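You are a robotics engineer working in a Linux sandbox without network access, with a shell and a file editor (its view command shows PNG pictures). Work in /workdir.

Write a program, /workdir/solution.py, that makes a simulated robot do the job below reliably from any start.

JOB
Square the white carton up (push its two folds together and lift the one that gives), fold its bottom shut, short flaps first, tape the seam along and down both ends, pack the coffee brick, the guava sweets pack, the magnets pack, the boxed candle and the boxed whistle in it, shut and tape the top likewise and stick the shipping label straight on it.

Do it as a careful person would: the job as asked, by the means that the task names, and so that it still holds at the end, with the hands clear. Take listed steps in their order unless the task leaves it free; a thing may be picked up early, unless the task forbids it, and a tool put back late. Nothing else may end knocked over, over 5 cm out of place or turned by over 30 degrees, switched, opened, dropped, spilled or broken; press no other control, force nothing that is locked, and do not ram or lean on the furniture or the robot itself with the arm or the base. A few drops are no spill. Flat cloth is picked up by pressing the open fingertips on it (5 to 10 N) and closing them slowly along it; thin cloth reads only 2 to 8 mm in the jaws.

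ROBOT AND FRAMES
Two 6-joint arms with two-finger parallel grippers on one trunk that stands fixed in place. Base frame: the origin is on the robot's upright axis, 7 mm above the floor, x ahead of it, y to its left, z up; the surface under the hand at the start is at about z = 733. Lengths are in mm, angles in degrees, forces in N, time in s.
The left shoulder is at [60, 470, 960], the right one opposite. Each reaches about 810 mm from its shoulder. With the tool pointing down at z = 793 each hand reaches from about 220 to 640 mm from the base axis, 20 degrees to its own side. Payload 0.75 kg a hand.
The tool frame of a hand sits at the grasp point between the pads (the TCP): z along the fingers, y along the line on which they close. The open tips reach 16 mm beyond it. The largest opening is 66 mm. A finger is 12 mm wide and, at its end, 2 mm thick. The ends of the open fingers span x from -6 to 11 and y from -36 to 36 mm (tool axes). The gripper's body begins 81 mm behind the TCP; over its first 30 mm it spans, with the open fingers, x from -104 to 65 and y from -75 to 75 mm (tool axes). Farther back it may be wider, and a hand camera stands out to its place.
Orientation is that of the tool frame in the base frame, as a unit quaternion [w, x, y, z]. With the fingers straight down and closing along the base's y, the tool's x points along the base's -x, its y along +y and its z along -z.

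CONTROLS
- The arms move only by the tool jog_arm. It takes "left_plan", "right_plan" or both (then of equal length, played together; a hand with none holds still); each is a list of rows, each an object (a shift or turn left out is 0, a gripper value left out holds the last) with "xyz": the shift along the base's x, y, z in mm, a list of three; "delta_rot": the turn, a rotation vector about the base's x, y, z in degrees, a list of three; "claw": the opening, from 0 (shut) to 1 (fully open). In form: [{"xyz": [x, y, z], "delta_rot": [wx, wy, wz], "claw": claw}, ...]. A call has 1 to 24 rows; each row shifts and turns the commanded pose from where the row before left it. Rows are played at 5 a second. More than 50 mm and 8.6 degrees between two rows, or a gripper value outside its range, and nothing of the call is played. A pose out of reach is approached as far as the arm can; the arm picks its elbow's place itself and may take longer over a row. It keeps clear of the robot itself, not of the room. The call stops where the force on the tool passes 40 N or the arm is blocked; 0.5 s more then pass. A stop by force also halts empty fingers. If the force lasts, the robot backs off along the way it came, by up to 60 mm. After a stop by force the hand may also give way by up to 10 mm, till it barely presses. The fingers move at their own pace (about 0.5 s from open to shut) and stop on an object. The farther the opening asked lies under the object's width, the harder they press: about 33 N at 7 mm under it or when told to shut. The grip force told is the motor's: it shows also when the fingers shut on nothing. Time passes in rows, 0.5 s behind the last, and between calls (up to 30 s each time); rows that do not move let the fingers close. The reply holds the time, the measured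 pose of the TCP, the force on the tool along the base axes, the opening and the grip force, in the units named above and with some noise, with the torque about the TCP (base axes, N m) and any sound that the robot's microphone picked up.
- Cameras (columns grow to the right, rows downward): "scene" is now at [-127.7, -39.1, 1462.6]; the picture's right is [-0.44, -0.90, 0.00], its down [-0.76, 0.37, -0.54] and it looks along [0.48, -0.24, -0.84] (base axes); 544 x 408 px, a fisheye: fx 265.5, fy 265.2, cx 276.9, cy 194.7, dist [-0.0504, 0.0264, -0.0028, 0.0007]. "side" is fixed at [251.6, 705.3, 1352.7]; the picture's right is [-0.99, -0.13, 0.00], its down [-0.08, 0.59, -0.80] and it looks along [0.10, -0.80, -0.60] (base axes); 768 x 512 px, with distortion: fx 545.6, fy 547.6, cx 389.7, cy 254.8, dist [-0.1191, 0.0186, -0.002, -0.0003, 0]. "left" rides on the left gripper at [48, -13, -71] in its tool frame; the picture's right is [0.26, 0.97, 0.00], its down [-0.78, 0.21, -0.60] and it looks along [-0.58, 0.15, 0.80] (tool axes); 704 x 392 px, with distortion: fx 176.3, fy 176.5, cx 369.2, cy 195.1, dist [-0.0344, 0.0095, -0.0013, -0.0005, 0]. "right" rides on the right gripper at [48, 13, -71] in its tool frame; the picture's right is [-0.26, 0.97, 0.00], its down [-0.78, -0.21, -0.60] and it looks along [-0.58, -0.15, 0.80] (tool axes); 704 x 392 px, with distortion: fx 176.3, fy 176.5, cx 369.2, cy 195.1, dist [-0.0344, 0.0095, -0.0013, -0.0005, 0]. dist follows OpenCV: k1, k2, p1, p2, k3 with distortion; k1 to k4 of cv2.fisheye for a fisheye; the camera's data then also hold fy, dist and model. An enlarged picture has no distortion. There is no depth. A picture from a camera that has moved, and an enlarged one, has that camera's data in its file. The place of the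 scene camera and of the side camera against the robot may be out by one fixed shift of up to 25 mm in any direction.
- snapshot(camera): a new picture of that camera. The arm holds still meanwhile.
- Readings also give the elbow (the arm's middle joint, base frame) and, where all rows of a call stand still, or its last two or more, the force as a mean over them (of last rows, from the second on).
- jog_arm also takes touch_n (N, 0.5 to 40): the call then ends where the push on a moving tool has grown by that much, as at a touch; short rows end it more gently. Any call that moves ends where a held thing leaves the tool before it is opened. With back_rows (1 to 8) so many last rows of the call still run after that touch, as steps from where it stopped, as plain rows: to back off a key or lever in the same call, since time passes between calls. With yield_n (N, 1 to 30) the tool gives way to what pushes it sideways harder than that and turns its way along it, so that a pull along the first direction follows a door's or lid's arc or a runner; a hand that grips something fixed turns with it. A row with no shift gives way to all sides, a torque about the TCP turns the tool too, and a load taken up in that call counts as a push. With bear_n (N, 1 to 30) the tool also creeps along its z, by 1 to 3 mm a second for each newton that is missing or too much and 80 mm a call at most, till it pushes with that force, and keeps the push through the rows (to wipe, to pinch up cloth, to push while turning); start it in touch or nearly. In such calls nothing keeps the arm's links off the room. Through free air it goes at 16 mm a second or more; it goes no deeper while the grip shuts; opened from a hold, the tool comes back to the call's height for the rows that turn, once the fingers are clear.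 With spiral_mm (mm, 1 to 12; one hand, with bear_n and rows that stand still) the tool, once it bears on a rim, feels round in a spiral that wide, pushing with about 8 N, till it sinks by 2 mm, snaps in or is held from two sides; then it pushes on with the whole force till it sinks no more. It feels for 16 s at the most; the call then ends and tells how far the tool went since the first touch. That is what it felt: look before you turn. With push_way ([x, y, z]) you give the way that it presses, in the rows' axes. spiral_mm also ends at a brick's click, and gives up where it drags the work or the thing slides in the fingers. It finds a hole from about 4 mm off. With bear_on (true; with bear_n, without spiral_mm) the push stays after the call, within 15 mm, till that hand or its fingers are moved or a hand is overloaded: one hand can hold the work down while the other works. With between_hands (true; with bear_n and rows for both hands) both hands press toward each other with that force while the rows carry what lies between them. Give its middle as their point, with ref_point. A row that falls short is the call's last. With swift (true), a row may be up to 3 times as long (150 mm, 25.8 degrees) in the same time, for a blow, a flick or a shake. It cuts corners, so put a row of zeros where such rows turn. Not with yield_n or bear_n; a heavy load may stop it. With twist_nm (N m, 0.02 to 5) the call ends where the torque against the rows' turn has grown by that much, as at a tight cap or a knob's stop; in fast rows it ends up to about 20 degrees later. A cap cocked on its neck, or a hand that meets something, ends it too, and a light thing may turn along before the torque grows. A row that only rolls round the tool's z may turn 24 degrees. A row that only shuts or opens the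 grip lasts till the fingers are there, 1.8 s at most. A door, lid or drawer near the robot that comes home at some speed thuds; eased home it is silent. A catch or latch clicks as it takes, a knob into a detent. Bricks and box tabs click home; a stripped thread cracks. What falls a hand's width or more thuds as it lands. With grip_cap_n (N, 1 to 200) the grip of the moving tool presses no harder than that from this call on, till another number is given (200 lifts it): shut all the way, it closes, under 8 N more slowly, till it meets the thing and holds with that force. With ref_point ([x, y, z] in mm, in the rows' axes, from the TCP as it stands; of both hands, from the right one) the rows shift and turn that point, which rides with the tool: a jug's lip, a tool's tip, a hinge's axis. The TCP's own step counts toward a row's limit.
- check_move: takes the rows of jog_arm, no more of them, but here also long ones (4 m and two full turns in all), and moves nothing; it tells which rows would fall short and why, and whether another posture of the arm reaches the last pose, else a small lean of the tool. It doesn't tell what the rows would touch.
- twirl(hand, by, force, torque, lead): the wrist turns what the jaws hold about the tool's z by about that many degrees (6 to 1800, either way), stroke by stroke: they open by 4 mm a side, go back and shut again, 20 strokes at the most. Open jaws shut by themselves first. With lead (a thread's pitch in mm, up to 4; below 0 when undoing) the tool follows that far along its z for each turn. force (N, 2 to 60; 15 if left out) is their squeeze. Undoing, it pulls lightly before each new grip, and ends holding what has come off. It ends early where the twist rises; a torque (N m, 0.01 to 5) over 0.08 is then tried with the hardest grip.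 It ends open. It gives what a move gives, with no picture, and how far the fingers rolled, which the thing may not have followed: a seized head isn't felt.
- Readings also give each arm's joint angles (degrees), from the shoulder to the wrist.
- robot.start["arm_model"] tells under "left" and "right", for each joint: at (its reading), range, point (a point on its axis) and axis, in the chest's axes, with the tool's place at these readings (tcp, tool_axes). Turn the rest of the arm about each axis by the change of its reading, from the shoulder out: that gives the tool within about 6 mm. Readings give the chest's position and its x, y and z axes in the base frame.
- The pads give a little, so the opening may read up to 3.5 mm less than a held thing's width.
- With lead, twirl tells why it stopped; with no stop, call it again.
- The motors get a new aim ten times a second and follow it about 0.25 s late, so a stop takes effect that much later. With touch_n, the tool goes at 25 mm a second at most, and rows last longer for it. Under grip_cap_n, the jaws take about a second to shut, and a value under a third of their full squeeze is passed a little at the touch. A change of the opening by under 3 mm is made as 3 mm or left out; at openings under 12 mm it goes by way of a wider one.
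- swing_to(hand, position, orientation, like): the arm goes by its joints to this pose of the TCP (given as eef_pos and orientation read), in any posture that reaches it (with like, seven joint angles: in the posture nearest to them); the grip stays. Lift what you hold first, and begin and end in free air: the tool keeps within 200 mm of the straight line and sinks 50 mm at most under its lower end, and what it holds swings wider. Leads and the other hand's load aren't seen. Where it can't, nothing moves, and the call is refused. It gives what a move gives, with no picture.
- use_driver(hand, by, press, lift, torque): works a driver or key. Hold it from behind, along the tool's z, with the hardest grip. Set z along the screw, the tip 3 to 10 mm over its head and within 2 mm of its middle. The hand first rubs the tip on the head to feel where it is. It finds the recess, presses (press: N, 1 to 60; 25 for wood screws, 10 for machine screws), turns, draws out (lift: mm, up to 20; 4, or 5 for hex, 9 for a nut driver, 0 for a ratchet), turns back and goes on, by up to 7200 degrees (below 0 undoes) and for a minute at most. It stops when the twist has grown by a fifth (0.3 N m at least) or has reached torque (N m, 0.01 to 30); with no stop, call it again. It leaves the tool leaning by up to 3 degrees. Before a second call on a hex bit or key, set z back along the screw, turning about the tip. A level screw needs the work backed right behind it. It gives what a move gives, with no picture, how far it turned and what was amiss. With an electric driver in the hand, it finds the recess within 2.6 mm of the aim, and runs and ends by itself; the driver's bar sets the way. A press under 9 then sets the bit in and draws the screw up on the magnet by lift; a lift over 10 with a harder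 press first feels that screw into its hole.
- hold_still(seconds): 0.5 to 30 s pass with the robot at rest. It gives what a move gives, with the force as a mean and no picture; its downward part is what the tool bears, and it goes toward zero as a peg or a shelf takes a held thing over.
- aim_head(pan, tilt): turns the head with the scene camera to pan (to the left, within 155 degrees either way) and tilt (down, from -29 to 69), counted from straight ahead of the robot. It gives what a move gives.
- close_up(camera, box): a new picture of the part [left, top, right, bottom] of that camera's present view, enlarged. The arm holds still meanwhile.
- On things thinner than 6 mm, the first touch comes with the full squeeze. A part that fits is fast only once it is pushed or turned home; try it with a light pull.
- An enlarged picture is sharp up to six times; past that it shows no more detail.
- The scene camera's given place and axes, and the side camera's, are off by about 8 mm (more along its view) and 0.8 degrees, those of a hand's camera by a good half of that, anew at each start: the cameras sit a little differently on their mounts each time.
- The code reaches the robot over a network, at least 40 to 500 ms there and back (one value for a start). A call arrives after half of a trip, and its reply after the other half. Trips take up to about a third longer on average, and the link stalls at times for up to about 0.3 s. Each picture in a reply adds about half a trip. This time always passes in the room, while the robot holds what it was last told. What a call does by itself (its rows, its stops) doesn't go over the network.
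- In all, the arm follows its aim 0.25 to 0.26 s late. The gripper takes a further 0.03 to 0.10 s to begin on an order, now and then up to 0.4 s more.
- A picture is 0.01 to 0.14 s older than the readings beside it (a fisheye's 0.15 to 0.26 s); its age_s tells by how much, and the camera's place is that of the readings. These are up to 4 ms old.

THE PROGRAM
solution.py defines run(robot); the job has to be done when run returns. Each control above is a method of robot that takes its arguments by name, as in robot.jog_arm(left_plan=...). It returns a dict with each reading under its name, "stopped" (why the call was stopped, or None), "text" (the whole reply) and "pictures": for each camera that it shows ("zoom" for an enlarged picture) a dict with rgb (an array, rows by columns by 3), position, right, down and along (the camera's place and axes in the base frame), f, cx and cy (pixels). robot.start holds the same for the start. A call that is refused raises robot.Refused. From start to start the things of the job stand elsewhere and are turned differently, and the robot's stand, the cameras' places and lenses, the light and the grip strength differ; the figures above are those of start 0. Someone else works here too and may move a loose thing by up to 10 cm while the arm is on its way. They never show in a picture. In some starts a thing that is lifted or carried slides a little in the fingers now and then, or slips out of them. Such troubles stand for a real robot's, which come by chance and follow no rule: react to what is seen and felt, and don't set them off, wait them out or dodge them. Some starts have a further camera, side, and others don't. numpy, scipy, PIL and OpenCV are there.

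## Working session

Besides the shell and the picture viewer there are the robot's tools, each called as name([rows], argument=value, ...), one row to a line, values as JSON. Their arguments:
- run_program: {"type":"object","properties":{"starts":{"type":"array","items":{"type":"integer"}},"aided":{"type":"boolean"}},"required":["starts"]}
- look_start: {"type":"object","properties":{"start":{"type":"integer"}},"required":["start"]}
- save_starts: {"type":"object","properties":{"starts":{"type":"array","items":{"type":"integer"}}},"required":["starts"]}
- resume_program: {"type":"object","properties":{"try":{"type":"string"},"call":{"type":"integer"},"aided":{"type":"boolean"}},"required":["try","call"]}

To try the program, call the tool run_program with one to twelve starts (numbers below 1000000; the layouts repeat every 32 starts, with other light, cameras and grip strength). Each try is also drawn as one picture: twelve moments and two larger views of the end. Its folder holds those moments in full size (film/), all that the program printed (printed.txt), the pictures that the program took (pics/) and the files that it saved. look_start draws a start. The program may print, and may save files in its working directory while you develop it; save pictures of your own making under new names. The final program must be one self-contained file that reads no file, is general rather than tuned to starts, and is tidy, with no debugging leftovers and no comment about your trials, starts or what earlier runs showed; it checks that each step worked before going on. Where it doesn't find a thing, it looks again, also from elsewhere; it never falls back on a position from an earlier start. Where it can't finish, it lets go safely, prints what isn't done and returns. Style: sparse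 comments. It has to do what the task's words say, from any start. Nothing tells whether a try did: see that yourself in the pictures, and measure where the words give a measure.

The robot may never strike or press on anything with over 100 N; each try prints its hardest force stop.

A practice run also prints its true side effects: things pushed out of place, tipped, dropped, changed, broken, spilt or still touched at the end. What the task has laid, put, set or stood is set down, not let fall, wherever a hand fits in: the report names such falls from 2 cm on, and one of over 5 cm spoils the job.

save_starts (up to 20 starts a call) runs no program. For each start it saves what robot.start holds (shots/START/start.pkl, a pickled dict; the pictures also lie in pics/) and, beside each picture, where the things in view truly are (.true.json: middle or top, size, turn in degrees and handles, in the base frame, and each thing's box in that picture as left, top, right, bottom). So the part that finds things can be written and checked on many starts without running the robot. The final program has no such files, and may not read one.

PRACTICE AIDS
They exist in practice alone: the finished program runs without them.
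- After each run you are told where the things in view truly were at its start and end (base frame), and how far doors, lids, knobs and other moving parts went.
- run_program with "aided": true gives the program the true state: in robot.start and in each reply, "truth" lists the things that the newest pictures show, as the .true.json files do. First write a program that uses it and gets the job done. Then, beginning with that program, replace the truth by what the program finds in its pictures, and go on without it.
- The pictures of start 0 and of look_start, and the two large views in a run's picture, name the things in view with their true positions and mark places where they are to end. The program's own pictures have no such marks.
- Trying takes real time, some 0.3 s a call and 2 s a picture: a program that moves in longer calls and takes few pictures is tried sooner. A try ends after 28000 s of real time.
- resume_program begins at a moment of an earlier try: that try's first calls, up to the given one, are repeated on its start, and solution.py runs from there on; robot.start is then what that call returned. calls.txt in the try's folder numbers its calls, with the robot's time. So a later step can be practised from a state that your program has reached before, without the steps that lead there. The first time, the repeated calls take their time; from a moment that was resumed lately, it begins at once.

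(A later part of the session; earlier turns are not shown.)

```bash
cd /workdir && cat src/u_main.py && cat src/m_job.py
```

```text
# ---------------------------------------------------------------- the job


def survey(job):
    job.survey()
    choose_places(job)


def open_carton(job):
    if lying(job.carton) and (abs(job.skew) > 12 or max(job.upper[0], job.lower[0]) < 20):
        bring(job, slide_carton, job.places["squaring"], 16)
        square_up(job)


def stand_up(job):
    open_carton(job)
    if lying(job.carton):
        lift_carton(job, job.places["work"])


def shut_flaps(job):
    work = job.places["work"]
    if job.lower.any() and job.upper.max() < 15:
        bring(job, drag_open_carton, work, 14)
    if job.upper.min() < CREASED:
        return_gun(job)
        bring(job, lift_carton, work, 32)
        fold_flaps(job)
    if distance_from(job.carton, work) > 45:
        return_gun(job)
        bring(job, slide_carton, work, 22)


def tape_seam(job):
    left, right = job.body.arms
    if not job.tape_laid:
        shut_flaps(job)
        if not job.gun_held:
            pick_gun(job)
        if right.load and right.width > DEEP_WIDTH:
            pass_gun(job)
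        if left.load:
            take_gun_deep(job)
        lay_tape(job)
        job.tape_laid = True
    return_gun(job)
    face_ends(job)
    taped, job.tape_laid = seam_is_taped(job), False
    if not taped:
        raise Failed("the tape does not cover the seam and both ends")


def fill(job):
    """What only the right hand reaches is packed with the carton on that side."""
    for place in "packing", "work", "packing":
        bring(job, drag_open_carton, job.places[place], 35)
        for _ in range(15):
            if not job.things:
                return
            if not pack_one(job):
                break
    raise Failed(f"no hand can take the {next(iter(job.things))} to the carton")


def stick_label(job):
    if job.label_grip is None:
        take_label(job)
    if not job.label_laid:
        lay_label(job)
    press_label(job)
    job.park()
    if abs(heading(job.see_stuck_label()[:3, 0])) > 12:
        raise Failed("the label is not straight")


def tidy_up(job):
    return_gun(job)
    ready_gun(job, 35)
    job.park()


STEPS = {"find the things": survey, "make room": make_room, "square the carton up": open_carton, "stand it up": stand_up,
         "fold its bottom shut": shut_flaps, "tape its bottom": tape_seam, "turn it over": turn_over, "pack it": fill,
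         "fold its top shut": shut_flaps, "tape its top": tape_seam, "stick the label on": stick_label, "put the tape gun back": tidy_up}


def let_go(job):
    """Frees the hands that hold nothing aloft, and backs them off."""
    body = job.body
    body.call("hold_still", seconds=1)
    for arm in body.arms:
        if arm.opening > 0 or arm.width < 6 and (arm.load or job.label_grip is None):
            arm.held, arm.load, arm.bends = Arm.held, None, Arm.bends
        if not len(arm.held) and joint_distance(arm.aim, PARKED) > 10:
            body.grip(arm, 55 if 1 < arm.width < 6 else min(arm.width + 12, OPENING))
            any(succeeds(partial(body.line, arm, T, step=12)) for T in (backed(arm.target, 60), shifted(arm.target, 60 * Z)))


def recover(job):
    let_go(job)
    with suppress(Failed):
        job.see_carton(by=fit_flaps)
    if job.carried and len(job.carried[1].held):
        put(job, *job.carried, job.things[job.carried[0]][0], 70)
    job.carried = None
    job.park()
    job.look_round()


def attempt(job, step, tries=6):
    for k in range(tries):
        try:
            if k:
                recover(job)
            return step(job)
        except Failed as trouble:
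            log("TROUBLE", trouble, where(trouble))
            if k == tries - 1:
                raise trouble


def give_up(job):
    for action in (recover, return_gun, let_go, Job.park):
        succeeds(partial(action, job))


def run(robot):
    job, to_do = None, list(STEPS)
    try:
        body = Body(robot)
        job = Job(body, calibrate(body))
        while to_do:
            attempt(job, STEPS[to_do[0]])
            del to_do[0]
    except Failed as trouble:
        if job:
            give_up(job)
        print(f"Not done: {', '.join(to_do)} ({trouble}).")
# ---------------------------------------------------------------- what is known of the work

CAMERAS = "scene", "left", "right"


class Job:
    def __init__(self, body, table):
        self.body, self.table = body, table
        self.top = self.carton = self.gun = self.gun_home = self.label = self.label_grip = self.carried = None
        self.skew, self.upper, self.lower = FLAT, np.zeros(4), np.zeros(4)
        self.things, self.packed, self.places = {}, {}, {}
        self.platform, self.leaflet, self.overview, self.missed = PLATFORM, [], [], []
        self.tape_laid = self.label_laid = False

    @property
    def lid(self):
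        """The frame of the shut upper face: x to the left end, y toward the robot."""
        return self.carton @ pose([0, 0, HALF_HEIGHT + BOARD / 2])

    @property
    def gun_held(self):
        return any(arm.load for arm in self.body.arms)

    def furniture(self):
        return [(pose([600, 0, self.table - 50]), vec(1200, 2000, 100)), self.platform, *ARM_BASES]

    def fixtures(self, *without):
        boxes = list(self.leaflet)
        if self.label is not None and "label" not in without:
            boxes.append((self.label @ pose([14, 0, -37]), vec(144, 120, 76)))
        if self.gun is not None and not self.gun_held and "tape gun" not in without:
            boxes += [(self.gun @ pose(middle), vec(*size)) for middle, size in GUN_BOXES]
        return boxes

    def room(self, *without):
        boxes = self.furniture() + self.fixtures(*without) + [box for name, box in self.things.items() if name not in without]
        if self.carton is not None and "carton" not in without:
            boxes += carton_boxes(self.carton, self.upper, self.lower, self.skew)
        return boxes

    def inland(self, points):
        """How far these points lie within the table's edge."""
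        return (self.top[1] / 2 - np.abs(apply(inv(self.top[0]), points)[..., :2])).min(-1)

    def fly(self, *goals, without=()):
        """Takes arms to (arm, joints or the poses to follow next, opening) through free air."""
        goals = [(arm, entry(arm, to) if isinstance(to, list) else to, width) for arm, to, width in goals]
        for arm, q, _ in goals:
            if q is None:
                raise Failed(f"the {arm.name} arm does not reach")
        self.overview = []
        travel(self.body, self.room(*without), *goals)

    def park(self, *arms):
        away = [(arm, PARKED, OPENING) for arm in arms or self.body.arms if joint_distance(arm.aim, PARKED) > 10 and not len(arm.held)]
        if away:
            self.fly(*away)

    def look(self, camera, name=None, points=None):
        """A picture, enlarged around the points if they are far, with all that may hide the named thing in it."""
        body = self.body
        wide = points is None or camera != "scene" and norm(points.mean(0) - getattr(body, camera).pose[:3, 3]) < 180
        picture = body.snapshot(camera) if wide else body.close_up(camera, points)
        picture.balanced = np.float32(picture.rgb * body.balance[camera])
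        centres, radii = zip(*[arm_spheres(arm, arm.q, arm.width, bare=True) for arm in body.arms])
        picture.spheres = np.hstack(centres)[0], np.hstack(radii)
        picture.boxes = [(self.platform[0], self.platform[1] + 4)] + (self.room(name)[2:] if name else [])
        return picture

    def whole_table(self):
        self.overview = self.overview or [self.look("scene", None, part + self.table * Z) for part in TABLE_PARTS]
        return self.overview

    def likely(self, name, height, outlines, turns, pictures):
        plan = Plan(self.table + height, cell=4.0)
        alike = [box for other, box in self.things.items() if other != name and THINGS[other][1] in outlines]
        free = np.minimum(self.inland(plan.points) + 25, gaps(plan.points, 0, self.fixtures(name) + alike)) > 12
        return candidates(pictures, plan, outlines, turns, 3, free)

    def seek(self, name, span, refine, expected, guesses=None, hands=(), solids=None):
        """What refine(pictures, pose) finds at the expected pose, or else at one of the guesses for the whole table.

        Given its solids, the thing is also sought as it might have fallen."""
        def closely(T, cameras, least=23, refine=refine, span=span):
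            result = refine([self.look(camera, name, apply(T, span)) for camera in cameras], T)
            if sure(*result[-2:], least):
                yield result

        def sightings():
            if expected is not None:
                yield from closely(expected, ["scene"] + [arm.name for arm in hands], 14)
            for cameras in (CAMERAS[:1], CAMERAS) if guesses else ():
                self.park()
                pictures = self.whole_table() + [self.look(camera) for camera in cameras[1:]]
                for T in guesses(pictures) + [expected] * (expected is not None):
                    yield from closely(T, cameras)
            if guesses and solids:
                fallen = partial(fit_fallen, solids=solids, table=self.table)
                for T in self.likely(name, 25, {solids[0].colour: circle(0, 0, 30)}, [0], pictures):
                    yield from closely(T, CAMERAS, refine=fallen, span=box_corners([2.2, 2.2, 0.6]) * span.max())

        fair = []
        for *state, found, seen in sightings():
            fair.append((found / seen, state))
            if found > 0.64 * seen:
                break
        if not fair:
            raise Failed(f"the {name} is not to be seen")
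        return max(fair, key=lambda sighting: sighting[0])[1]

    def see_carton(self, *hands, anywhere=False, by=fit_carton):
        def refine(pictures, C):
            return by(pictures, C, *shape)

        def guesses(pictures):
            if self.carton is None:
                outline = {"white": rectangle((414, 270))}
                return [T @ pose(R=rx(-90)) for T in self.likely("carton", 7, outline, range(45, 136, 5), pictures)]
            C, *shape[:], _, _ = search_carton(pictures, self.carton, self.skew, self.upper, self.lower)
            return [C]

        if self.carton is not None:
            self.carton, self.skew, self.upper, self.lower = seated(self.table, self.carton, self.skew, self.upper, self.lower)
        shape = [self.skew, self.upper, self.lower]
        boxes = carton_boxes(np.eye(4), self.upper, self.lower, self.skew)
        if anywhere or by is not fit_carton:
            boxes += carton_boxes(np.eye(4), skew=50 * anywhere)
        span = np.vstack([apply(T, box_corners(size + 50)) for T, size in boxes])
        self.carton, self.skew, self.upper, self.lower = self.seek("carton", span, refine, self.carton, anywhere and guesses, hands)
        return self.carton

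    def see_gun(self, *hands, anywhere=False):
        def guesses(pictures):
            parts = {"red": rectangle((136, 40), (-88, -17)), "not wood": circle(36, 8, 64)}
            return [shifted(T, -32 * Z) for T in self.likely("tape gun", 32, parts, range(0, 360, 10), pictures)]

        def refine(pictures, T):
            if self.lies_flat(T):
                return fit_pose(pictures, levelled(T, self.table), GUN_SOLIDS, on_table(12, 6))
            return fit_pose(pictures, T, GUN_SOLIDS, [6] * 6)

        self.gun, = self.seek("tape gun", GUN_SPAN, refine, self.gun, anywhere and guesses, hands, GUN_SOLIDS)
        return self.gun

    def lies_flat(self, T, height=0):
        return norm(offset(T, levelled(T, self.table + height))) < 12

    def see_label(self, *hands, anywhere=False):
        def guesses(pictures):
            feeder = {"black": rectangle((200, 140))}
            return [T @ pose([-20, 0, 37]) for T in self.likely("label", 38, feeder, range(-60, 61, 10), pictures)]

        refine = partial(fit_pose, solids=LABEL_SOLIDS, spread=on_table(14, 10))
        self.label, = self.seek("label", box_corners([220, 190, 0]), refine, self.label, anywhere and guesses, hands)
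        return self.label

    def see_thing(self, name, *hands, anywhere=False):
        place, size = self.things.get(name, (None, vec(*THINGS[name][0])))
        solids = [block(size, THINGS[name][1], piece=12)]

        def refine(pictures, T):
            ground = levelled(T, self.table + 11 * self.on_flat_carton(T))
            sides = [pose(size[2] / 2 * Z)] + [pose(size[1] / 2 * Z, rx(90))] * int(anywhere and abs(size[1] - size[2]) > 5)
            starts = [(ground @ pose(R=rz(turn)) @ side, on_table(10, 14)) for side in sides for turn in (0, -35, 35, 90)[:1 + 3 * anywhere]]
            starts += [(T, [6] * 6)] * (not self.lies_flat(T, size[2] / 2))
            return best_fit(fit_pose(pictures, T, solids, spread) for T, spread in starts)

        guesses = partial(self.likely, name, size[2] / 2, {solids[0].colour: rectangle(size + 20)}, range(0, 180, 15))
        T, = self.seek(name, box_corners([180, 180, 40]), refine, place, anywhere and guesses, hands, solids)
        self.things[name] = face_up(T, size)
        return self.things[name]

    def on_flat_carton(self, T, margin=0):
        return self.skew > 75 and np.all(np.abs(apply(inv(self.carton), T[:3, 3]))[::2] + margin < [207, 135])

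    def see_held(self, name, arm, grip):
        """The grip that the hand truly has on a thing."""
        size = self.things[name][1]
        askew = np.clip(3 * (arm.width - size[1]), 1.5, 14)
        refine = partial(fit_pose, solids=[block(size, THINGS[name][1], piece=12)], spread=(7, 1.5, 6, askew, 12, askew), pivot=grip)
        T, = self.seek(name, box_corners(size + 70), refine, arm.pose @ inv(grip), hands=[arm])
        return inv(T) @ arm.pose

    def see_held_gun(self, arm, grip, sags=(0,)):
        def refine(pictures, T):
            pivot = grip @ pose([3.5, 0, 6.6])
            return best_fit(fit_pose(pictures, T @ pivot @ pose(R=ry(-sag)) @ inv(pivot), GUN_SOLIDS, (6, 6, 6, 3, 6, 4), pivot)
                            for sag in sags)

        T, = self.seek("tape gun", GUN_SPAN, refine, arm.pose @ inv(grip))
        return inv(T) @ arm.pose

    def see_held_label(self):
        """Finds the grip on the label as it will be once that lies flat."""
        pinch, right, grip = pose(LABEL_PINCH), self.body.right, self.label_grip

        def refine(pictures, hanging):
            def model(x, droop=LABEL_DROOP):
                return [right.pose @ inv(grip) @ pinch @ pose(x[:3], rz(x[3]) @ ry(droop + x[4]) @ rx(x[5])) @ inv(pinch)]
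            x, found, seen = fit(pictures, LABEL_SOLIDS, model, (5, 10, 2, 8, 8, 2))
            return model(x * [1, 1, 0, 1, 0, 0], 0)[0], found, seen

        T, = self.seek("label", box_corners([170, 150, 70]) - 35 * Z, refine, right.pose @ inv(grip))
        self.label_grip = inv(T) @ right.pose
        return self.label_grip

    def see_stuck_label(self):
        refine = partial(fit_pose, solids=LABEL_SOLIDS, spread=on_table(10, 8))
        T, = self.seek("label", box_corners([220, 190, 0]), refine, self.lid @ pose(LABEL_SPOT + Z))
        return inv(self.lid) @ T

    def survey(self):
        wide = self.look("scene")
        self.platform = find_platform(self.whole_table())
        self.top = find_table(wide, self.table)
        self.leaflet = find_leaflet(wide, self.top[0])
        for see in self.sightings():
            see(anywhere=True)
        self.gun_home = self.gun

    def sightings(self):
        yield partial(self.see_carton, by=fit_flaps)
        if self.label_grip is None:
            yield self.see_label
        if not self.gun_held:
            yield self.see_gun
        yield from [partial(self.see_thing, name) for name in THINGS if name not in self.packed]

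    def look_round(self):
        """What is hidden is taken to lie where it was last seen."""
        for see in self.sightings():
            with suppress(Failed):
                see(anywhere=True)
```

```bash
cd /workdir && cat src/b_arm.py src/e_room.py && cat exp/drop.py exp/e4.py
```

```text
# ---------------------------------------------------------------- arms

ELBOW = vec(59.55, 0, 300)
UPPER_ARM, FOREARM, HAND = norm(ELBOW), 300.0, 199.7
REACH = 594.0
JOINT_MIN = vec(-170, -100, 28, -171, -101, -171)
JOINT_MAX = vec(170, 69, 174, 171, 122, 171)
DEAD_BAND = vec(0.16, 0.97, 0.42, 0.12, 0.2, 0.15)
STIFFNESS = vec(2.5, 4.5, 4.0, 1.2, 1.5, 0.4)  # N m per degree
TIP = 16.0
OPENING = 66.0


class Arm:
    """Kinematics of one arm. Poses and joints are true ones; the motors read them `error` short."""

    held = np.zeros((0, 4))
    opening = OPENING
    strain = 0
    bends = (1, -1)

    def __init__(self, name, reply):
        self.name = name
        self.side = 1 if name == "left" else -1
        self.shoulder = vec(60, 470 * self.side, 960)
        self.error = np.zeros(6)
        self.mount = np.zeros(6)
        self.lean = np.zeros(6)
        self.load = None
        self.read(reply)
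        self.command = self.forward(self.q + self.sag(self.q))
        self.aim = self.q

    def read(self, reply):
        w, x, y, z = reply[self.name + "_orientation"]
        self.read_pose = pose(reply[self.name + "_eef_pos"], Rotation.from_quat([x, y, z, w]).as_matrix())
        q = np.delete(reply[self.name + "_joint angles"], 2)
        J = self.jacobian(q)[:3]
        miss = self.read_pose[:3, 3] - self.forward(q)[:3, 3]
        self.read_q = q + J.T @ np.linalg.solve(J @ J.T + np.eye(3), miss)
        self.width = reply[self.name + "_gripper_width"]
        self.force = np.array(reply[self.name + "_force"])

    @property
    def q(self):
        return self.read_q + self.error

    @property
    def pose(self):
        return self.forward(self.q)

    @property
    def target(self):
        return self.forward(self.aim)

    def chain(self, q):
        s, q = -self.side, np.transpose(q)
        waist = rz(s * q[0])
        elbow = self.shoulder + waist @ ry(q[1]) @ ELBOW
        forearm = waist @ ry(q[1] + q[2]) @ rz(s * q[3])
        wrist = elbow + FOREARM * forearm[..., 2]
        T = np.zeros(q.shape[1:] + (4, 4)) + np.eye(4)
        T[..., :3, :3] = forearm @ ry(q[4]) @ rz(s * q[5])
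        T[..., :3, 3] = wrist + HAND * T[..., :3, 2]
        return waist, elbow, forearm, wrist, T

    def forward(self, q):
        return self.chain(q)[4]

    def jacobian(self, q):
        """Shift (mm) and turn (degrees) of the tool for one degree of each joint."""
        waist, elbow, forearm, wrist, T = self.chain(q)
        s = -self.side
        about = np.array([s * Z, waist[:, 1], waist[:, 1], s * forearm[:, 2], forearm[:, 1], s * T[:3, 2]])
        levers = T[:3, 3] - np.array([self.shoulder, self.shoulder, elbow, wrist, wrist, wrist])
        return np.c_[np.radians(np.cross(about, levers)), about].T

    def joints(self, poses, bend):
        """Joints for poses with the wrist bent one way, or None if one is out of reach."""
        s, T = -self.side, np.array(poses)
        w = T[:, :3, 3] - HAND * T[:, :3, 2] - self.shoulder
        d = norm(w, axis=1)
        if d.max() > REACH:
            return None
        slope = acos(w[:, 2] / d)
        lift = acos((UPPER_ARM**2 + d * d - FOREARM**2) / (2 * UPPER_ARM * d))
        drop = acos((FOREARM**2 + d * d - UPPER_ARM**2) / (2 * FOREARM * d))
        shoulder = slope - lift - atan2(ELBOW[0], ELBOW[2])
        M = np.moveaxis(ry(-slope - drop) @ rz(-heading(w.T)) @ T[:, :3, :3], 0, 2)
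        q = np.stack([s * heading(w.T), shoulder, slope + drop - shoulder, s * atan2(bend * M[1, 2], bend * M[0, 2]),
                      bend * acos(M[2, 2]), s * atan2(bend * M[2, 1], -bend * M[2, 0])], 1)
        return q if self.allows(q) else None

    def allows(self, q):
        return np.all((q - self.error > JOINT_MIN) & (q - self.error < JOINT_MAX))

    def postures(self, T):
        """A hand that holds something keeps the bend of its wrist."""
        bends = [np.sign(self.aim[4])] if len(self.held) else self.bends
        return [q[0] for q in (self.joints([T], bend) for bend in bends) if q is not None]

    def track(self, poses, q=None):
        """Joints along a path of poses, or None where the arm cannot follow it."""
        q = self.aim if q is None else q
        path = self.joints(poses, np.sign(q[4]))
        if path is None or np.abs(np.diff(path, axis=0, prepend=[q])).max() > 40 or np.abs(path[:, 4]).min() < 6:
            return None
        return path

    def sag(self, q):
        """How far the joints have to be sent on to bear the arm's own weight."""
        waist, elbow, _, wrist, T = self.chain(q)
        out = np.diff([self.shoulder, elbow, wrist, T[:3, 3]], axis=0) @ waist[:, 0] / 300
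        lift = self.jacobian(q)[2]
        return vec(0, out @ [-0.9, -0.8, -0.15], out @ [0, -0.35, -0.2], 0.125 * lift[3], 0.065 * lift[4],
                   -0.25 * self.side * T[2, 1])

    def give(self, q, force, point=(0, 0, 0)):
        """How far the joints yield to a force that acts at a point of the tool."""
        lever = self.forward(q)[:3, :3] @ point
        J = self.jacobian(q)
        return (np.degrees(J[:3]).T @ force + J[3:].T @ np.cross(lever, force)) / 1000 / STIFFNESS

    def order(self, q, push):
        """The pose to command so that the joints come to q in spite of friction, load and push."""
        strain = np.zeros(6)
        if self.load is not None:
            strain += self.give(q, self.load[0] * Z, self.load[1])
        if push is not None:
            strain += self.give(q, push[:3], push[3:])
        self.lean = np.clip(self.lean + (q + strain - self.aim - self.strain) / (0.1 if push is None else 0.2), -1, 1)
        self.aim, self.strain = q, strain
        return self.forward(q - self.error + self.sag(q) + strain + DEAD_BAND * self.lean)

    def learn(self, gain=0.7):
        """A miss in free air tells that the robot's commanded pose is not quite where it is taken to be."""
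        self.command = nudged(self.command, gain * offset(self.target, self.pose))


class Stroke:
    """Joints for each row of a move, with the opening (mm) and the push (force, tool point) to go with them."""

    def __init__(self, arm, joints, width=None, push=None):
        if joints is None:
            raise Failed(f"the {arm.name} arm does not reach")
        self.arm, self.joints = arm, list(joints)
        self.widths = None if width is None else np.broadcast_to(width, len(self.joints))
        self.pushes = None if push is None else np.broadcast_to(push, (len(self.joints), 6))

    def order(self, i):
        i = min(i, len(self.joints) - 1)
        T = self.arm.order(self.joints[i], None if self.pushes is None else self.pushes[i])
        return T, None if self.widths is None else self.widths[i]


def stroke(arm, poses, width=None, push=None):
    return Stroke(arm, arm.track(poses), width, push)


def pushing(force, point=(0, 0, TIP)):
    return np.r_[force, point]


class Body:
    """The robot with its two arms and its cameras."""

    def __init__(self, robot):
        self.robot = robot
        self.left, self.right = self.arms = Arm("left", robot.start), Arm("right", robot.start)
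        self.head_error, self.balance = np.zeros(6), {}
        self.views = {name: Picture(data) for name, data in robot.start["pictures"].items()}
        self.on_tool = {arm.name: inv(arm.read_pose) @ self.views[arm.name].pose for arm in self.arms}

    def other(self, arm):
        return self.right if arm is self.left else self.left

    def call(self, control, **arguments):
        reply = getattr(self.robot, control)(**arguments)
        if "left_eef_pos" in reply:
            for arm in self.arms:
                arm.read(reply)
        return reply

    def move(self, control, arms, **arguments):
        try:
            reply = self.call(control, **arguments)
            trouble = reply["stopped"] or "out of reach" * ("out of reach" in reply["text"])
        except self.robot.Refused as refusal:
            trouble = f"refused: {refusal}"
        if trouble:
            for arm in arms:
                arm.command, arm.aim = arm.read_pose, arm.q
            raise Failed(f"a move was {trouble}")
        return reply

    def play(self, *strokes, learn=True, **options):
        """Plays strokes together and returns the sounds heard."""
        orders, heard = [], ""
        last = [s.arm.command for s in strokes]
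        for i in range(max(len(s.joints) for s in strokes)):
            goals = [s.order(i) for s in strokes]
            steps = [offset(A, B) for A, (B, _) in zip(last, goals)]
            n = int(max(max(norm(d[:3]) / 48, norm(d[3:]) / 8.4) for d in steps)) + 1
            orders += [[(nudged(A, d * (k + 1) / n), w) for A, d, (_, w) in zip(last, steps, goals)] for k in range(n)]
            last = [B for B, _ in goals]
        orders.append(orders[-1])
        for first in range(0, len(orders), 24):
            plans = {s.arm.name + "_plan": [self.row(s.arm, *both[k]) for both in orders[first:first + 24]]
                     for k, s in enumerate(strokes)}
            reply = self.move("jog_arm", [s.arm for s in strokes], **plans, **options)
            heard += "".join(line for line in reply["text"].splitlines() if line.startswith("heard"))
        for s in strokes:
            if learn and s.pushes is None:
                s.arm.learn()
        return heard

    @staticmethod
    def row(arm, T, width):
        d = offset(arm.command, T)
        arm.command = T
        row = {"xyz": d[:3].tolist(), "delta_rot": d[3:].tolist()}
        if width is not None:
            arm.opening = width
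            row["claw"] = float(np.clip(width / OPENING, 0, 1))
        return row

    def swing(self, arm, q):
        """Takes the wrist through its straight position, which rows cannot do."""
        T = arm.command = arm.order(q, None)
        x, y, z, w = Rotation.from_matrix(T[:3, :3]).as_quat()
        self.move("swing_to", [arm], hand=arm.name, position=T[:3, 3].tolist(), orientation=[w, x, y, z],
                  like=np.insert(q - arm.error, 2, 0).tolist())

    def settle(self, *arms, within=1.5, tries=4):
        for _ in range(tries):
            off = [a for a in arms if norm(offset(a.pose, a.target) * [1, 1, 1, 2, 2, 2]) > within]
            if not off:
                break
            self.play(*[Stroke(a, [a.aim]) for a in off])

    def touch_down(self, *arms):
        """Lowers hands that are just over something until they rest on it."""
        def resistance(arm):
            return vec(arm.force[2], (arm.pose - arm.target)[2, 3])

        limits = {a: resistance(a) + [7, 3.5] for a in arms}
        for _ in range(9):
            moving = [a for a in arms if np.all(resistance(a) < limits[a])]
            if not moving:
                break
            self.lines(*[(a, shifted(a.target, -2 * Z)) for a in moving], learn=False)

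    def line(self, arm, *poses, step=25.0, turn=5.0, width=None, push=None, **options):
        return self.play(stroke(arm, through([arm.target, *poses], step, turn), width, push), **options)

    def lines(self, *goals, step=25.0, **options):
        return self.play(*[stroke(arm, between(arm.target, T, step)) for arm, T in goals], **options)

    def grip(self, arm, width, **options):
        arm.opening = width
        rows = [{"claw": float(np.clip(width / OPENING, 0, 1))}] * 3
        self.call("jog_arm", **{arm.name + "_plan": rows}, **options)

    def placed(self, camera, picture):
        """Puts a picture's camera where it truly is."""
        if camera == "scene":
            picture.pose = nudged(picture.read_pose, self.head_error)
        else:
            arm = getattr(self, camera)
            picture.read_q = arm.read_q
            picture.pose = arm.pose @ nudged(self.on_tool[camera], arm.mount)
        return picture

    def snapshot(self, camera):
        self.views[camera] = Picture(self.call("snapshot", camera=camera)["pictures"][camera])
        return self.placed(camera, self.views[camera].copy())

    def close_up(self, camera, points):
        """An enlarged picture that holds these points."""
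        view = self.placed(camera, self.views[camera].copy())
        size = vec(*view.rgb.shape[1::-1])
        uv = np.clip(view.project(points), 0, size)
        half = np.maximum(np.ptp(uv, axis=0) / 2, size / 12)
        middle = np.clip((uv.min(0) + uv.max(0)) / 2, half, size - half)
        box = [int(v) for v in np.r_[middle - half, middle + half]]
        return self.placed(camera, Picture(self.call("close_up", camera=camera, box=box)["pictures"]["zoom"]))
# ---------------------------------------------------------------- shapes and free paths

FINGER = np.array([(3.3 - 3.3 * k + s * (2.5 + 13.5 * k), 1 + 15 * k, 14 - 64 * k, 2.2 + 8.3 * k)
                   for k in (0, 0.1, 0.22, 0.38, 0.56, 0.77, 1) for s in (-1, 1)] + [(-9, 17, -68, 12), (9, 17, -68, 12)])
PALM = np.array([(0, y, -90, 19) for y in (-62, -38, -13, 13, 38, 62)]
                + [(-12, 0, -115, 33), (-52, 0, -128, 18), (-89, 0, -119, 30), (0, 0, -160, 36), (0, 0, -200, 40)])
LENS = np.array([(53, -13, -85, 13), (32, -8, -88, 9)])
PLATFORM = (pose([-70, 0, 803]), vec(500, 1400, 60))
ARM_BASES = [(pose([60, y, 873]), vec(180, 180, 80)) for y in (-470, 470)]


def arm_spheres(arm, q, width, bare=False):
    """Centres and radii of spheres that cover the arm, its hand and what it holds, for each row of joints."""
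    _, elbow, _, wrist, T = arm.chain(np.atleast_2d(q))
    finger = FINGER + [0, width / 2, 0, 0]
    hand = np.vstack([finger, finger * [1, -1, 1, 1], PALM, LENS * [1, arm.side, 1, 1], Arm.held if bare else arm.held])
    links = np.r_[np.linspace(wrist, elbow, 8)[1:], np.linspace(elbow, arm.shoulder, 6)[1:4]].swapaxes(0, 1)
    centres = hand[:, :3] @ T[:, :3, :3].swapaxes(1, 2) + T[:, None, :3, 3]
    return np.hstack([centres, links]), np.r_[hand[:, 3], [38] * 4, [50] * 6]


def gaps(centres, radii, boxes):
    """Distance of each sphere from the nearest box (pose, size), as far as it matters."""
    points, least = centres.reshape(-1, 3), np.full(centres.size // 3, 110.0)
    for T, size in boxes:
        near = ((points - T[:3, 3]) ** 2) @ np.ones(3) < (norm(size) / 2 + 110) ** 2
        d = np.abs(T[:3, :3].T @ (points[near] - T[:3, 3]).T) - size[:, None] / 2
        least[near] = np.minimum(least[near], norm(np.maximum(d, 0), axis=0) + np.minimum(d.max(0), 0))
    return least.reshape(centres.shape[:-1]) - radii


def lowest(boxes):
    return min(apply(T, box_corners(size))[:, 2].min() for T, size in boxes)


def gap_between(a, b):
    """The least distance of two sets of spheres, row by row."""
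    squares = (a[0] ** 2).sum(2)[:, :, None] + (b[0] ** 2).sum(2)[:, None] - 2 * a[0] @ b[0].swapaxes(1, 2)
    return (np.sqrt(np.abs(squares)) - a[1][:, None] - b[1]).min((1, 2))


HALF_LENGTH, HALF_WIDTH, HALF_HEIGHT, FLAP, BOARD = 122.0, 87.0, 50.5, 86.5, 4.0


def hinge(k, end=1, skew=0):
    """Frame of a flap's hinge in the carton's (x along, z to the upper end): x out of the wall, z along the unfolded flap.

    Flaps 0 and 2 are the short ones. The carton is square at a skew of 0 and flat at 88."""
    if k % 2:
        wall = pose((2 - k) * (rz(-skew) @ vec(0, HALF_WIDTH - 2, 0) + 2 * Y), rz(90 * k))
    else:
        wall = pose((1 - k) * HALF_LENGTH * X, rz(90 * k - skew))
    return wall @ pose(R=rx(90 - 90 * end)) @ pose((HALF_HEIGHT if k % 2 else HALF_HEIGHT - BOARD) * Z)


def carton_boxes(C, upper=(0, 0, 0, 0), lower=(0, 0, 0, 0), skew=0):
    boxes = []
    for k in range(4):
        span = 2 * (HALF_LENGTH if k % 2 else HALF_WIDTH)
        top = hinge(k, 1, skew)
        boxes.append((C @ top @ pose(-top[2, 3] * Z), vec(BOARD, span + BOARD, 2 * top[2, 3])))
        for end, folds in ((1, upper), (-1, lower)):
            boxes.append((C @ hinge(k, end, skew) @ pose(R=ry(-folds[k])) @ pose(FLAP / 2 * Z), vec(BOARD, span - 10, FLAP)))
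    return boxes


def pointing(head, pitch, roll=0):
    """Tool axes for fingers that point along a heading and down by a pitch; unrolled, the small camera is below."""
    return rz(head) @ ry(90 + pitch) @ rz(roll)


def fingertip(point, R, y=0.0):
    return pose(point, R) @ pose([-3.3, -y, -TIP])


def backed(T, by):
    return T @ pose([0, 0, -by])


def from_above(T, height):
    return [shifted(T, height * Z), T]


def joint_distance(a, b):
    return norm((a - b) * vec(1.3, 1.3, 1.2, 0.8, 0.8, 0.7), axis=-1)


def free_path(arm, goal, boxes, other, width, margin=25.0):
    """Corners of a path by the joints that keeps clear of the boxes and of the other arm's spheres."""

    def clearance(q):
        spheres = arm_spheres(arm, q, width)
        return np.minimum(gaps(*spheres, boxes).min(1), gap_between(spheres, other) - 20)

    def clear(a, b):
        line = np.array(joint_line(a, b, 2))
        needed = np.minimum(margin, np.min([c - 3 + joint_distance(line, end) for end, c in ends], 0))
        return all(np.all(clearance(line[::k]) > needed[::k]) for k in (8, 1))

    def near(q):
        if random.random() < 0.5:
            return q + random.normal(size=6) * vec(15, 12, 15, 30, 25, 30) + random.random() * (PARKED - q) * [0.5, 1, 1, 0, 0, 0]
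        T = arm.forward(q)
        away = random.uniform(0, 130) * Z - random.uniform(0, 110) * T[:3, 2] + random.normal(size=3) * 12
        path = arm.track(between(T, shifted(T, away)), q)
        return q if path is None else path[-1]

    def straightened(path):
        corners = [path[0]]
        while len(path) > 1:
            path = path[next(i for i in range(len(path) - 1, 0, -1) if i == 1 or clear(path[0], path[i])):]
            corners.append(path[0])
        return np.array(corners)

    random = np.random.default_rng(0)
    ends = [(q, clearance(q)) for q in (arm.aim, goal)]
    if clear(arm.aim, goal):
        return [goal]
    trees, paths = ([[arm.aim]], [[goal]]), []
    for k in range(600):
        mine, theirs = trees[k % 2], trees[1 - k % 2]
        path = mine[random.integers(len(mine))]
        q = near(path[-1])
        if arm.allows(q) and max(q[4] * np.sign(end[4]) for end, _ in ends) > 20 and clear(path[-1], q):
            mine.append(path + [q])
            nearest = sorted(theirs, key=lambda p: joint_distance(p[-1], q))[:3]
            paths += [straightened((mine[-1] + rest[::-1])[::1 - 2 * (k % 2)]) for rest in nearest if clear(q, rest[-1])][:1]
        if len(paths) > (7 if len(arm.held) else 1):
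            break
    return list(min(paths, key=lambda p: joint_distance(p[1:], p[:-1]).sum())[1:]) if paths else None


def travel(body, boxes, *goals):
    """Takes arms to (arm, joints, opening) through free air, together where they do not meet."""
    for order in (goals, goals[::-1]):
        at = {a: (a.aim, a.width) for a in body.arms}
        strokes = []
        for arm, goal, width in order:
            widest = max(arm.width, width or 0)
            corners = free_path(arm, goal, boxes, arm_spheres(body.other(arm), *at[body.other(arm)]), widest)
            if corners is None:
                break
            rows = [q for a, b in zip([arm.aim] + corners, corners) for q in joint_line(a, b, 4.5 if arm.load else 6.5) + [b]]
            late = np.linspace(-1, 2, len(rows)) > 0
            strokes.append(Stroke(arm, rows, None if width is None else np.where(late, width, arm.opening)))
            at[arm] = goal, widest
        else:
            break
    else:
        raise Failed("no free way for the " + " and ".join(g[0].name for g in goals) + " arm")
    flips = any(s.arm.aim[4] * q[4] < 0 for s in strokes for q in s.joints)
    if len(strokes) == 2 and not flips and all(
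            gap_between(*[arm_spheres(s.arm, s.joints[min(i, len(s.joints) - 1)], OPENING) for s in strokes])[0] > 50
            for i in range(max(len(s.joints) for s in strokes))):
        body.play(*strokes)
        return
    for s in strokes:
        bends = [np.sign(q[4]) * (abs(q[4]) > 14 or q is s.joints[-1]) for q in s.joints]
        for bend, rows in itertools.groupby(range(len(bends)), bends.__getitem__):
            rows = list(rows)
            if bend * s.arm.aim[4] < 0:
                body.swing(s.arm, s.joints[rows[0]])
            if bend:
                body.play(Stroke(s.arm, [s.joints[i] for i in rows], None if s.widths is None else s.widths[rows]))


def entry(arm, poses):
    """Joints at the first of these poses from which the arm can follow them all, or None."""
    path = [poses[0]] + through(poses)
    tracks = [np.array(t) for t in (arm.track(path, q) for q in arm.postures(poses[0])) if t is not None]

    def cost(t):
        return joint_distance(t[0], arm.aim) + 20 * max(0, np.abs(t[:, [3, 5]]).max() - 155)

    return min(tracks, key=cost)[0] if tracks else None


def ease(arm, joints, boxes, width, others=(), touching=()):
    """Scores a path: clear of boxes, the other arm's spheres, the joints' limits and the straight wrist.

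    The fingertips may meet the `touching` boxes."""
    some = joints[np.unique(np.linspace(0, len(joints) - 1, 9).astype(int))]
    centres, radii = arm_spheres(arm, some, width)
    clear = min(15, gaps(centres, radii, boxes).min(), gaps(centres[:, radii > 8], radii[radii > 8], touching).min(),
                *[gap_between((centres, radii), other).min() - 5 for other in others])
    if gaps(centres, radii, [PLATFORM]).min() < 30:  # the robot keeps off its platform by the motors' readings
        clear = min(clear, gaps(*arm_spheres(arm, some - arm.error, width, bare=True), [PLATFORM]).min() + 2)
    read = joints - arm.error
    room = np.minimum(read - JOINT_MIN - [0, 0, 5, 0, 0, 0], JOINT_MAX - read).min()
    straight = np.abs(joints[:, 4]).min()
    return (clear + 0.6 * min(room - 12, 0) + 0.6 * min(straight - 22, 0) - 3 * (joints[0, 4] * arm.aim[4] < 0)
            - 0.01 * joint_distance(joints[0], arm.aim))


def ranked(arm, plan, choices, *surroundings, **more):
    """Score, arguments and first joints of each way to follow the poses that plan() gives, the easiest first."""
    found = []
    for choice in itertools.product(*choices):
        poses = plan(*choice)
        for q in arm.postures(poses[0]):
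            joints = arm.track([poses[0]] + through(poses, 50, 12), q)
            if joints is not None:
                found.append((ease(arm, joints, *surroundings, **more), choice, q))
    return sorted(found, key=lambda f: -f[0])


def easiest(arm, plan, choices, *surroundings, enough=np.inf):
    """Of ways that are easy enough, the one with the smallest arguments is taken."""
    found = ranked(arm, plan, choices, *surroundings)
    if not found:
        raise Failed(f"the {arm.name} arm does not reach")
    score, choice, q = max(found, key=lambda way: (min(way[0], enough), -norm(way[1])))
    log("easiest", arm.name, choice, score, ii(q), worst(arm, arm.track(plan(*choice)[:1] + through(plan(*choice), 50, 12), q), *surroundings[:2]))
    return choice, q
_move=Body.move; _K=[0]
def _dropping(s,control,arms,**kw):
    a=[a for a in arms if a.load]
    if a and control=='jog_arm':
        _K[0]+=1
        if _K[0] in DROP:
            a=a[0]; kw={k:(v[:len(v)//2+1] if k.endswith('plan') else v) for k,v in kw.items()}; _move(s,control,arms,**kw)
            s.call('jog_arm',**{a.name+'_plan':[{'claw':.55}]*8+[{'claw':0}]*5}); log('DROPPED',_K[0],a.width,ii(a.pose[:3,3]),traceback.extract_stack()[-4].name)
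            for a in arms: a.command,a.aim=a.read_pose,a.q
            raise Failed('a move was dropped')
    return _move(s,control,arms,**kw)
Body.move=_dropping; TJob.missed=[]
_move=Body.move; _K=[0]
def _dropping(s,control,arms,**kw):
    a=[a for a in arms if a.load]
    if a and control=='jog_arm':
        _K[0]+=1
        if _K[0] in DROP:
            a=a[0]; kw={k:(v[:len(v)//2+1] if k.endswith('plan') else v) for k,v in kw.items()}; _move(s,control,arms,**kw)
            s.call('jog_arm',**{a.name+'_plan':[{'claw':.55}]*8+[{'claw':0}]*5}); log('DROPPED',_K[0],a.width,ii(a.pose[:3,3]),traceback.extract_stack()[-4].name)
            for a in arms: a.command,a.aim=a.read_pose,a.q
            raise Failed('a move was dropped')
    return _move(s,control,arms,**kw)
Body.move=_dropping; TJob.missed=[]
def main(robot,st):
    b,job,k=st
    attempt(job,tape_seam,TRIES); attempt(job,tidy_up,TRIES)
```

```bash
cd /workdir && cat src/a_geometry.py src/l_places.py && cat tools/s.sh tools/l.sh && ls runs 2>/dev/null | tail -5; ls
```

```text
"""Square up, tape, pack, close and label a carton with two soft arms. Units: mm, degrees, N."""
import itertools
from contextlib import suppress
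from functools import partial

import cv2
import numpy as np
from scipy.ndimage import map_coordinates
from scipy.optimize import least_squares
from scipy.spatial.transform import Rotation

# ---------------------------------------------------------------- geometry

X, Y, Z = np.eye(3)
DOWN = np.diag([-1.0, 1.0, -1.0])
norm = np.linalg.norm


class Failed(Exception):
    pass


def succeeds(action):
    with suppress(Failed):
        action()
        return True
    return False


def vec(*values):
    return np.array(values, float)


def unit(v):
    return np.asarray(v, float) / norm(v)


def sin(a):
    return np.sin(np.radians(a))


def cos(a):
    return np.cos(np.radians(a))


def atan2(y, x):
    return np.degrees(np.arctan2(y, x))


def acos(c):
    return np.degrees(np.arccos(np.clip(c, -1, 1)))


def wrap(a, period=360):
    return (a + period / 2) % period - period / 2


def turning(i, j, a):
    """Turns axis i toward axis j, by one angle or by each of an array."""
    R = np.zeros(np.shape(a) + (3, 3))
    R[..., i, i] = R[..., j, j] = cos(a)
    R[..., j, i] = sin(a)
    R[..., i, j] = -R[..., j, i]
    R[..., 3 - i - j, 3 - i - j] = 1
    return R


rx, ry, rz = partial(turning, 1, 2), partial(turning, 2, 0), partial(turning, 0, 1)


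def rot(w):
    return cv2.Rodrigues(np.radians(np.asarray(w, float)))[0]


def rotvec(R):
    return np.degrees(cv2.Rodrigues(np.ascontiguousarray(R))[0][:, 0])


def pose(p=(0, 0, 0), R=None):
    T = np.eye(4)
    T[:3, 3] = p
    if R is not None:
        T[:3, :3] = R
    return T


def inv(T):
    return pose(-T[:3, :3].T @ T[:3, 3], T[:3, :3].T)


def apply(T, points):
    return np.asarray(points, float) @ T[:3, :3].T + T[:3, 3]


def shifted(T, d):
    return pose(T[:3, 3] + d, T[:3, :3])


def nudged(T, x):
    return pose(T[:3, 3] + x[:3], rot(x[3:6]) @ T[:3, :3])


def offset(A, B):
    """The shift and turn that nudge pose A to pose B."""
    return np.r_[B[:3, 3] - A[:3, 3], rotvec(B[:3, :3] @ A[:3, :3].T)]


def axes(z, y):
    z = unit(z)
    x = unit(np.cross(y, z))
    return np.stack([x, np.cross(z, x), z], 1)


def heading(v):
    return atan2(v[1], v[0])


def between(A, B, step=25.0, turn=5.0):
    d = offset(A, B)
    n = int(max(norm(d[:3]) / step, norm(d[3:]) / turn)) + 1
    return [nudged(A, d * (i + 1) / n) for i in range(n)]


def through(poses, step=25.0, turn=5.0):
    return [T for A, B in zip(poses, poses[1:]) for T in between(A, B, step, turn)]


def box_corners(size):
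    return np.array(list(itertools.product((-0.5, 0.5), repeat=3))) * size
# ---------------------------------------------------------------- where the work is done


def patch(job, place, length, depth, middle=(0, 0)):
    """A box on the table, around or beside the carton's place (x, y, heading)."""
    return carton_pose(*place[:2], job.table + 15, place[2]) @ pose([*middle, 0]), vec(length, depth, 400)


def distance_between(box, boxes):
    T, size = box
    grid = [np.linspace(-s / 2, s / 2, int(s / 12) + 2) for s in size[:2]]
    return gaps(apply(T, list(itertools.product(*grid, [0]))), 0, boxes).min()


def squaring_area(job, place):
    """What the flat carton sweeps on its way to a place, and the room for the fingers at its folds."""
    return ([patch(job, at, 420, 274) for at in np.linspace(place_of(job.carton), place, 4)[1:-1]]
            + [patch(job, place, 440, 294), patch(job, place, 540, 80, (-10, 0))])


def choose_places(job):
    """The arms serve the carton only near these places; of them the ones with most room are taken."""
    fixtures = job.fixtures()

    def footing(place, length, depth):
        T, size = patch(job, place, length, depth)
        return min(job.inland(apply(T, box_corners(size))).min(), 0)

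    def for_squaring(place):
        area = squaring_area(job, place)
        room = min(distance_between(box, area) for box in fixtures)
        moves = sum(distance_between(box, area) < 0 for box in job.things.values())
        return min(room, 8) + 2 * min(room, 0) + footing(place, 480, 40) - 3 * moves - distance_from(job.carton, place) / 25

    def for_work(place):
        area = [patch(job, place, 250, 180), patch(job, place, 110, 80, (-175, 0))]
        room = min(distance_between(box, area) for box in fixtures)
        return min(room, 30) + min(room, 12) + footing(place, 220, 150) - abs(place[0] - 365) / 8 - abs(place[1] + 140) / 5

    def for_packing(place):
        room = min(distance_between(box, [patch(job, place, 250, 180)]) for box in fixtures)
        return min(room, 60) + footing(place, 240, 200) - abs(place[0] - 335) / 5

    grid = itertools.product
    job.places = {
        "squaring": max([(least + more, y, head) for (least, head), more, y in
                         grid([(378, 74), (366, 78), (384, 82), (404, 86)], (0, 15, 30, 50), range(-160, 21, 20))], key=for_squaring),
        "work": max([(x, y, 108 + (y + 140) / 7) for x, y in grid(range(315, 396, 10), range(-170, -104, 10))], key=for_work),
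        "packing": max([(x, 15 + (x - 335) * 0.6, 97) for x in range(315, 396, 10)], key=for_packing)}
#!/bin/bash
# summary of runs: last checkpoint + troubles
for d in /workdir/runs/$1*; do echo "== $(basename $d) $(grep CHECKPOINT $d/log.txt | tail -${2:-2} | awk '{printf "%s:%s ",$4,$1}')"; grep -E "TROUBLE|GAVE UP [^F]|FAILED|thud" $d/log.txt | grep -vE "${X:-^$}" | sed -E 's/^([0-9]+) t[0-9]+/\1/; s/TROUBLE //; s/a move was stopped: //; s/; the commanded pose is now the measured one//; s/\(the readings are from after the stop\)//; s/([a-z_>]+):[0-9]+>/\1>/g' | cut -c1-${W:-190} | head -${N:-7}; done
#!/bin/bash
# l.sh run from to
awk -v a=$2 -v b=$3 '$1>=a && $1<=b' /workdir/runs/$1/log.txt | grep -vE "${X:-easiest|see_label|see_gun|TEXT..stopped}" | sed -E 's/ t[0-9]+//; s/np.float64//g; s/ \(the readings.*one//' | cut -c1-${W:-140}
104_start83
105_start83
106_start83
107_start83
108_start83
exp
old
pics
runs
shots
solution.py
src
start0
tools
view
```

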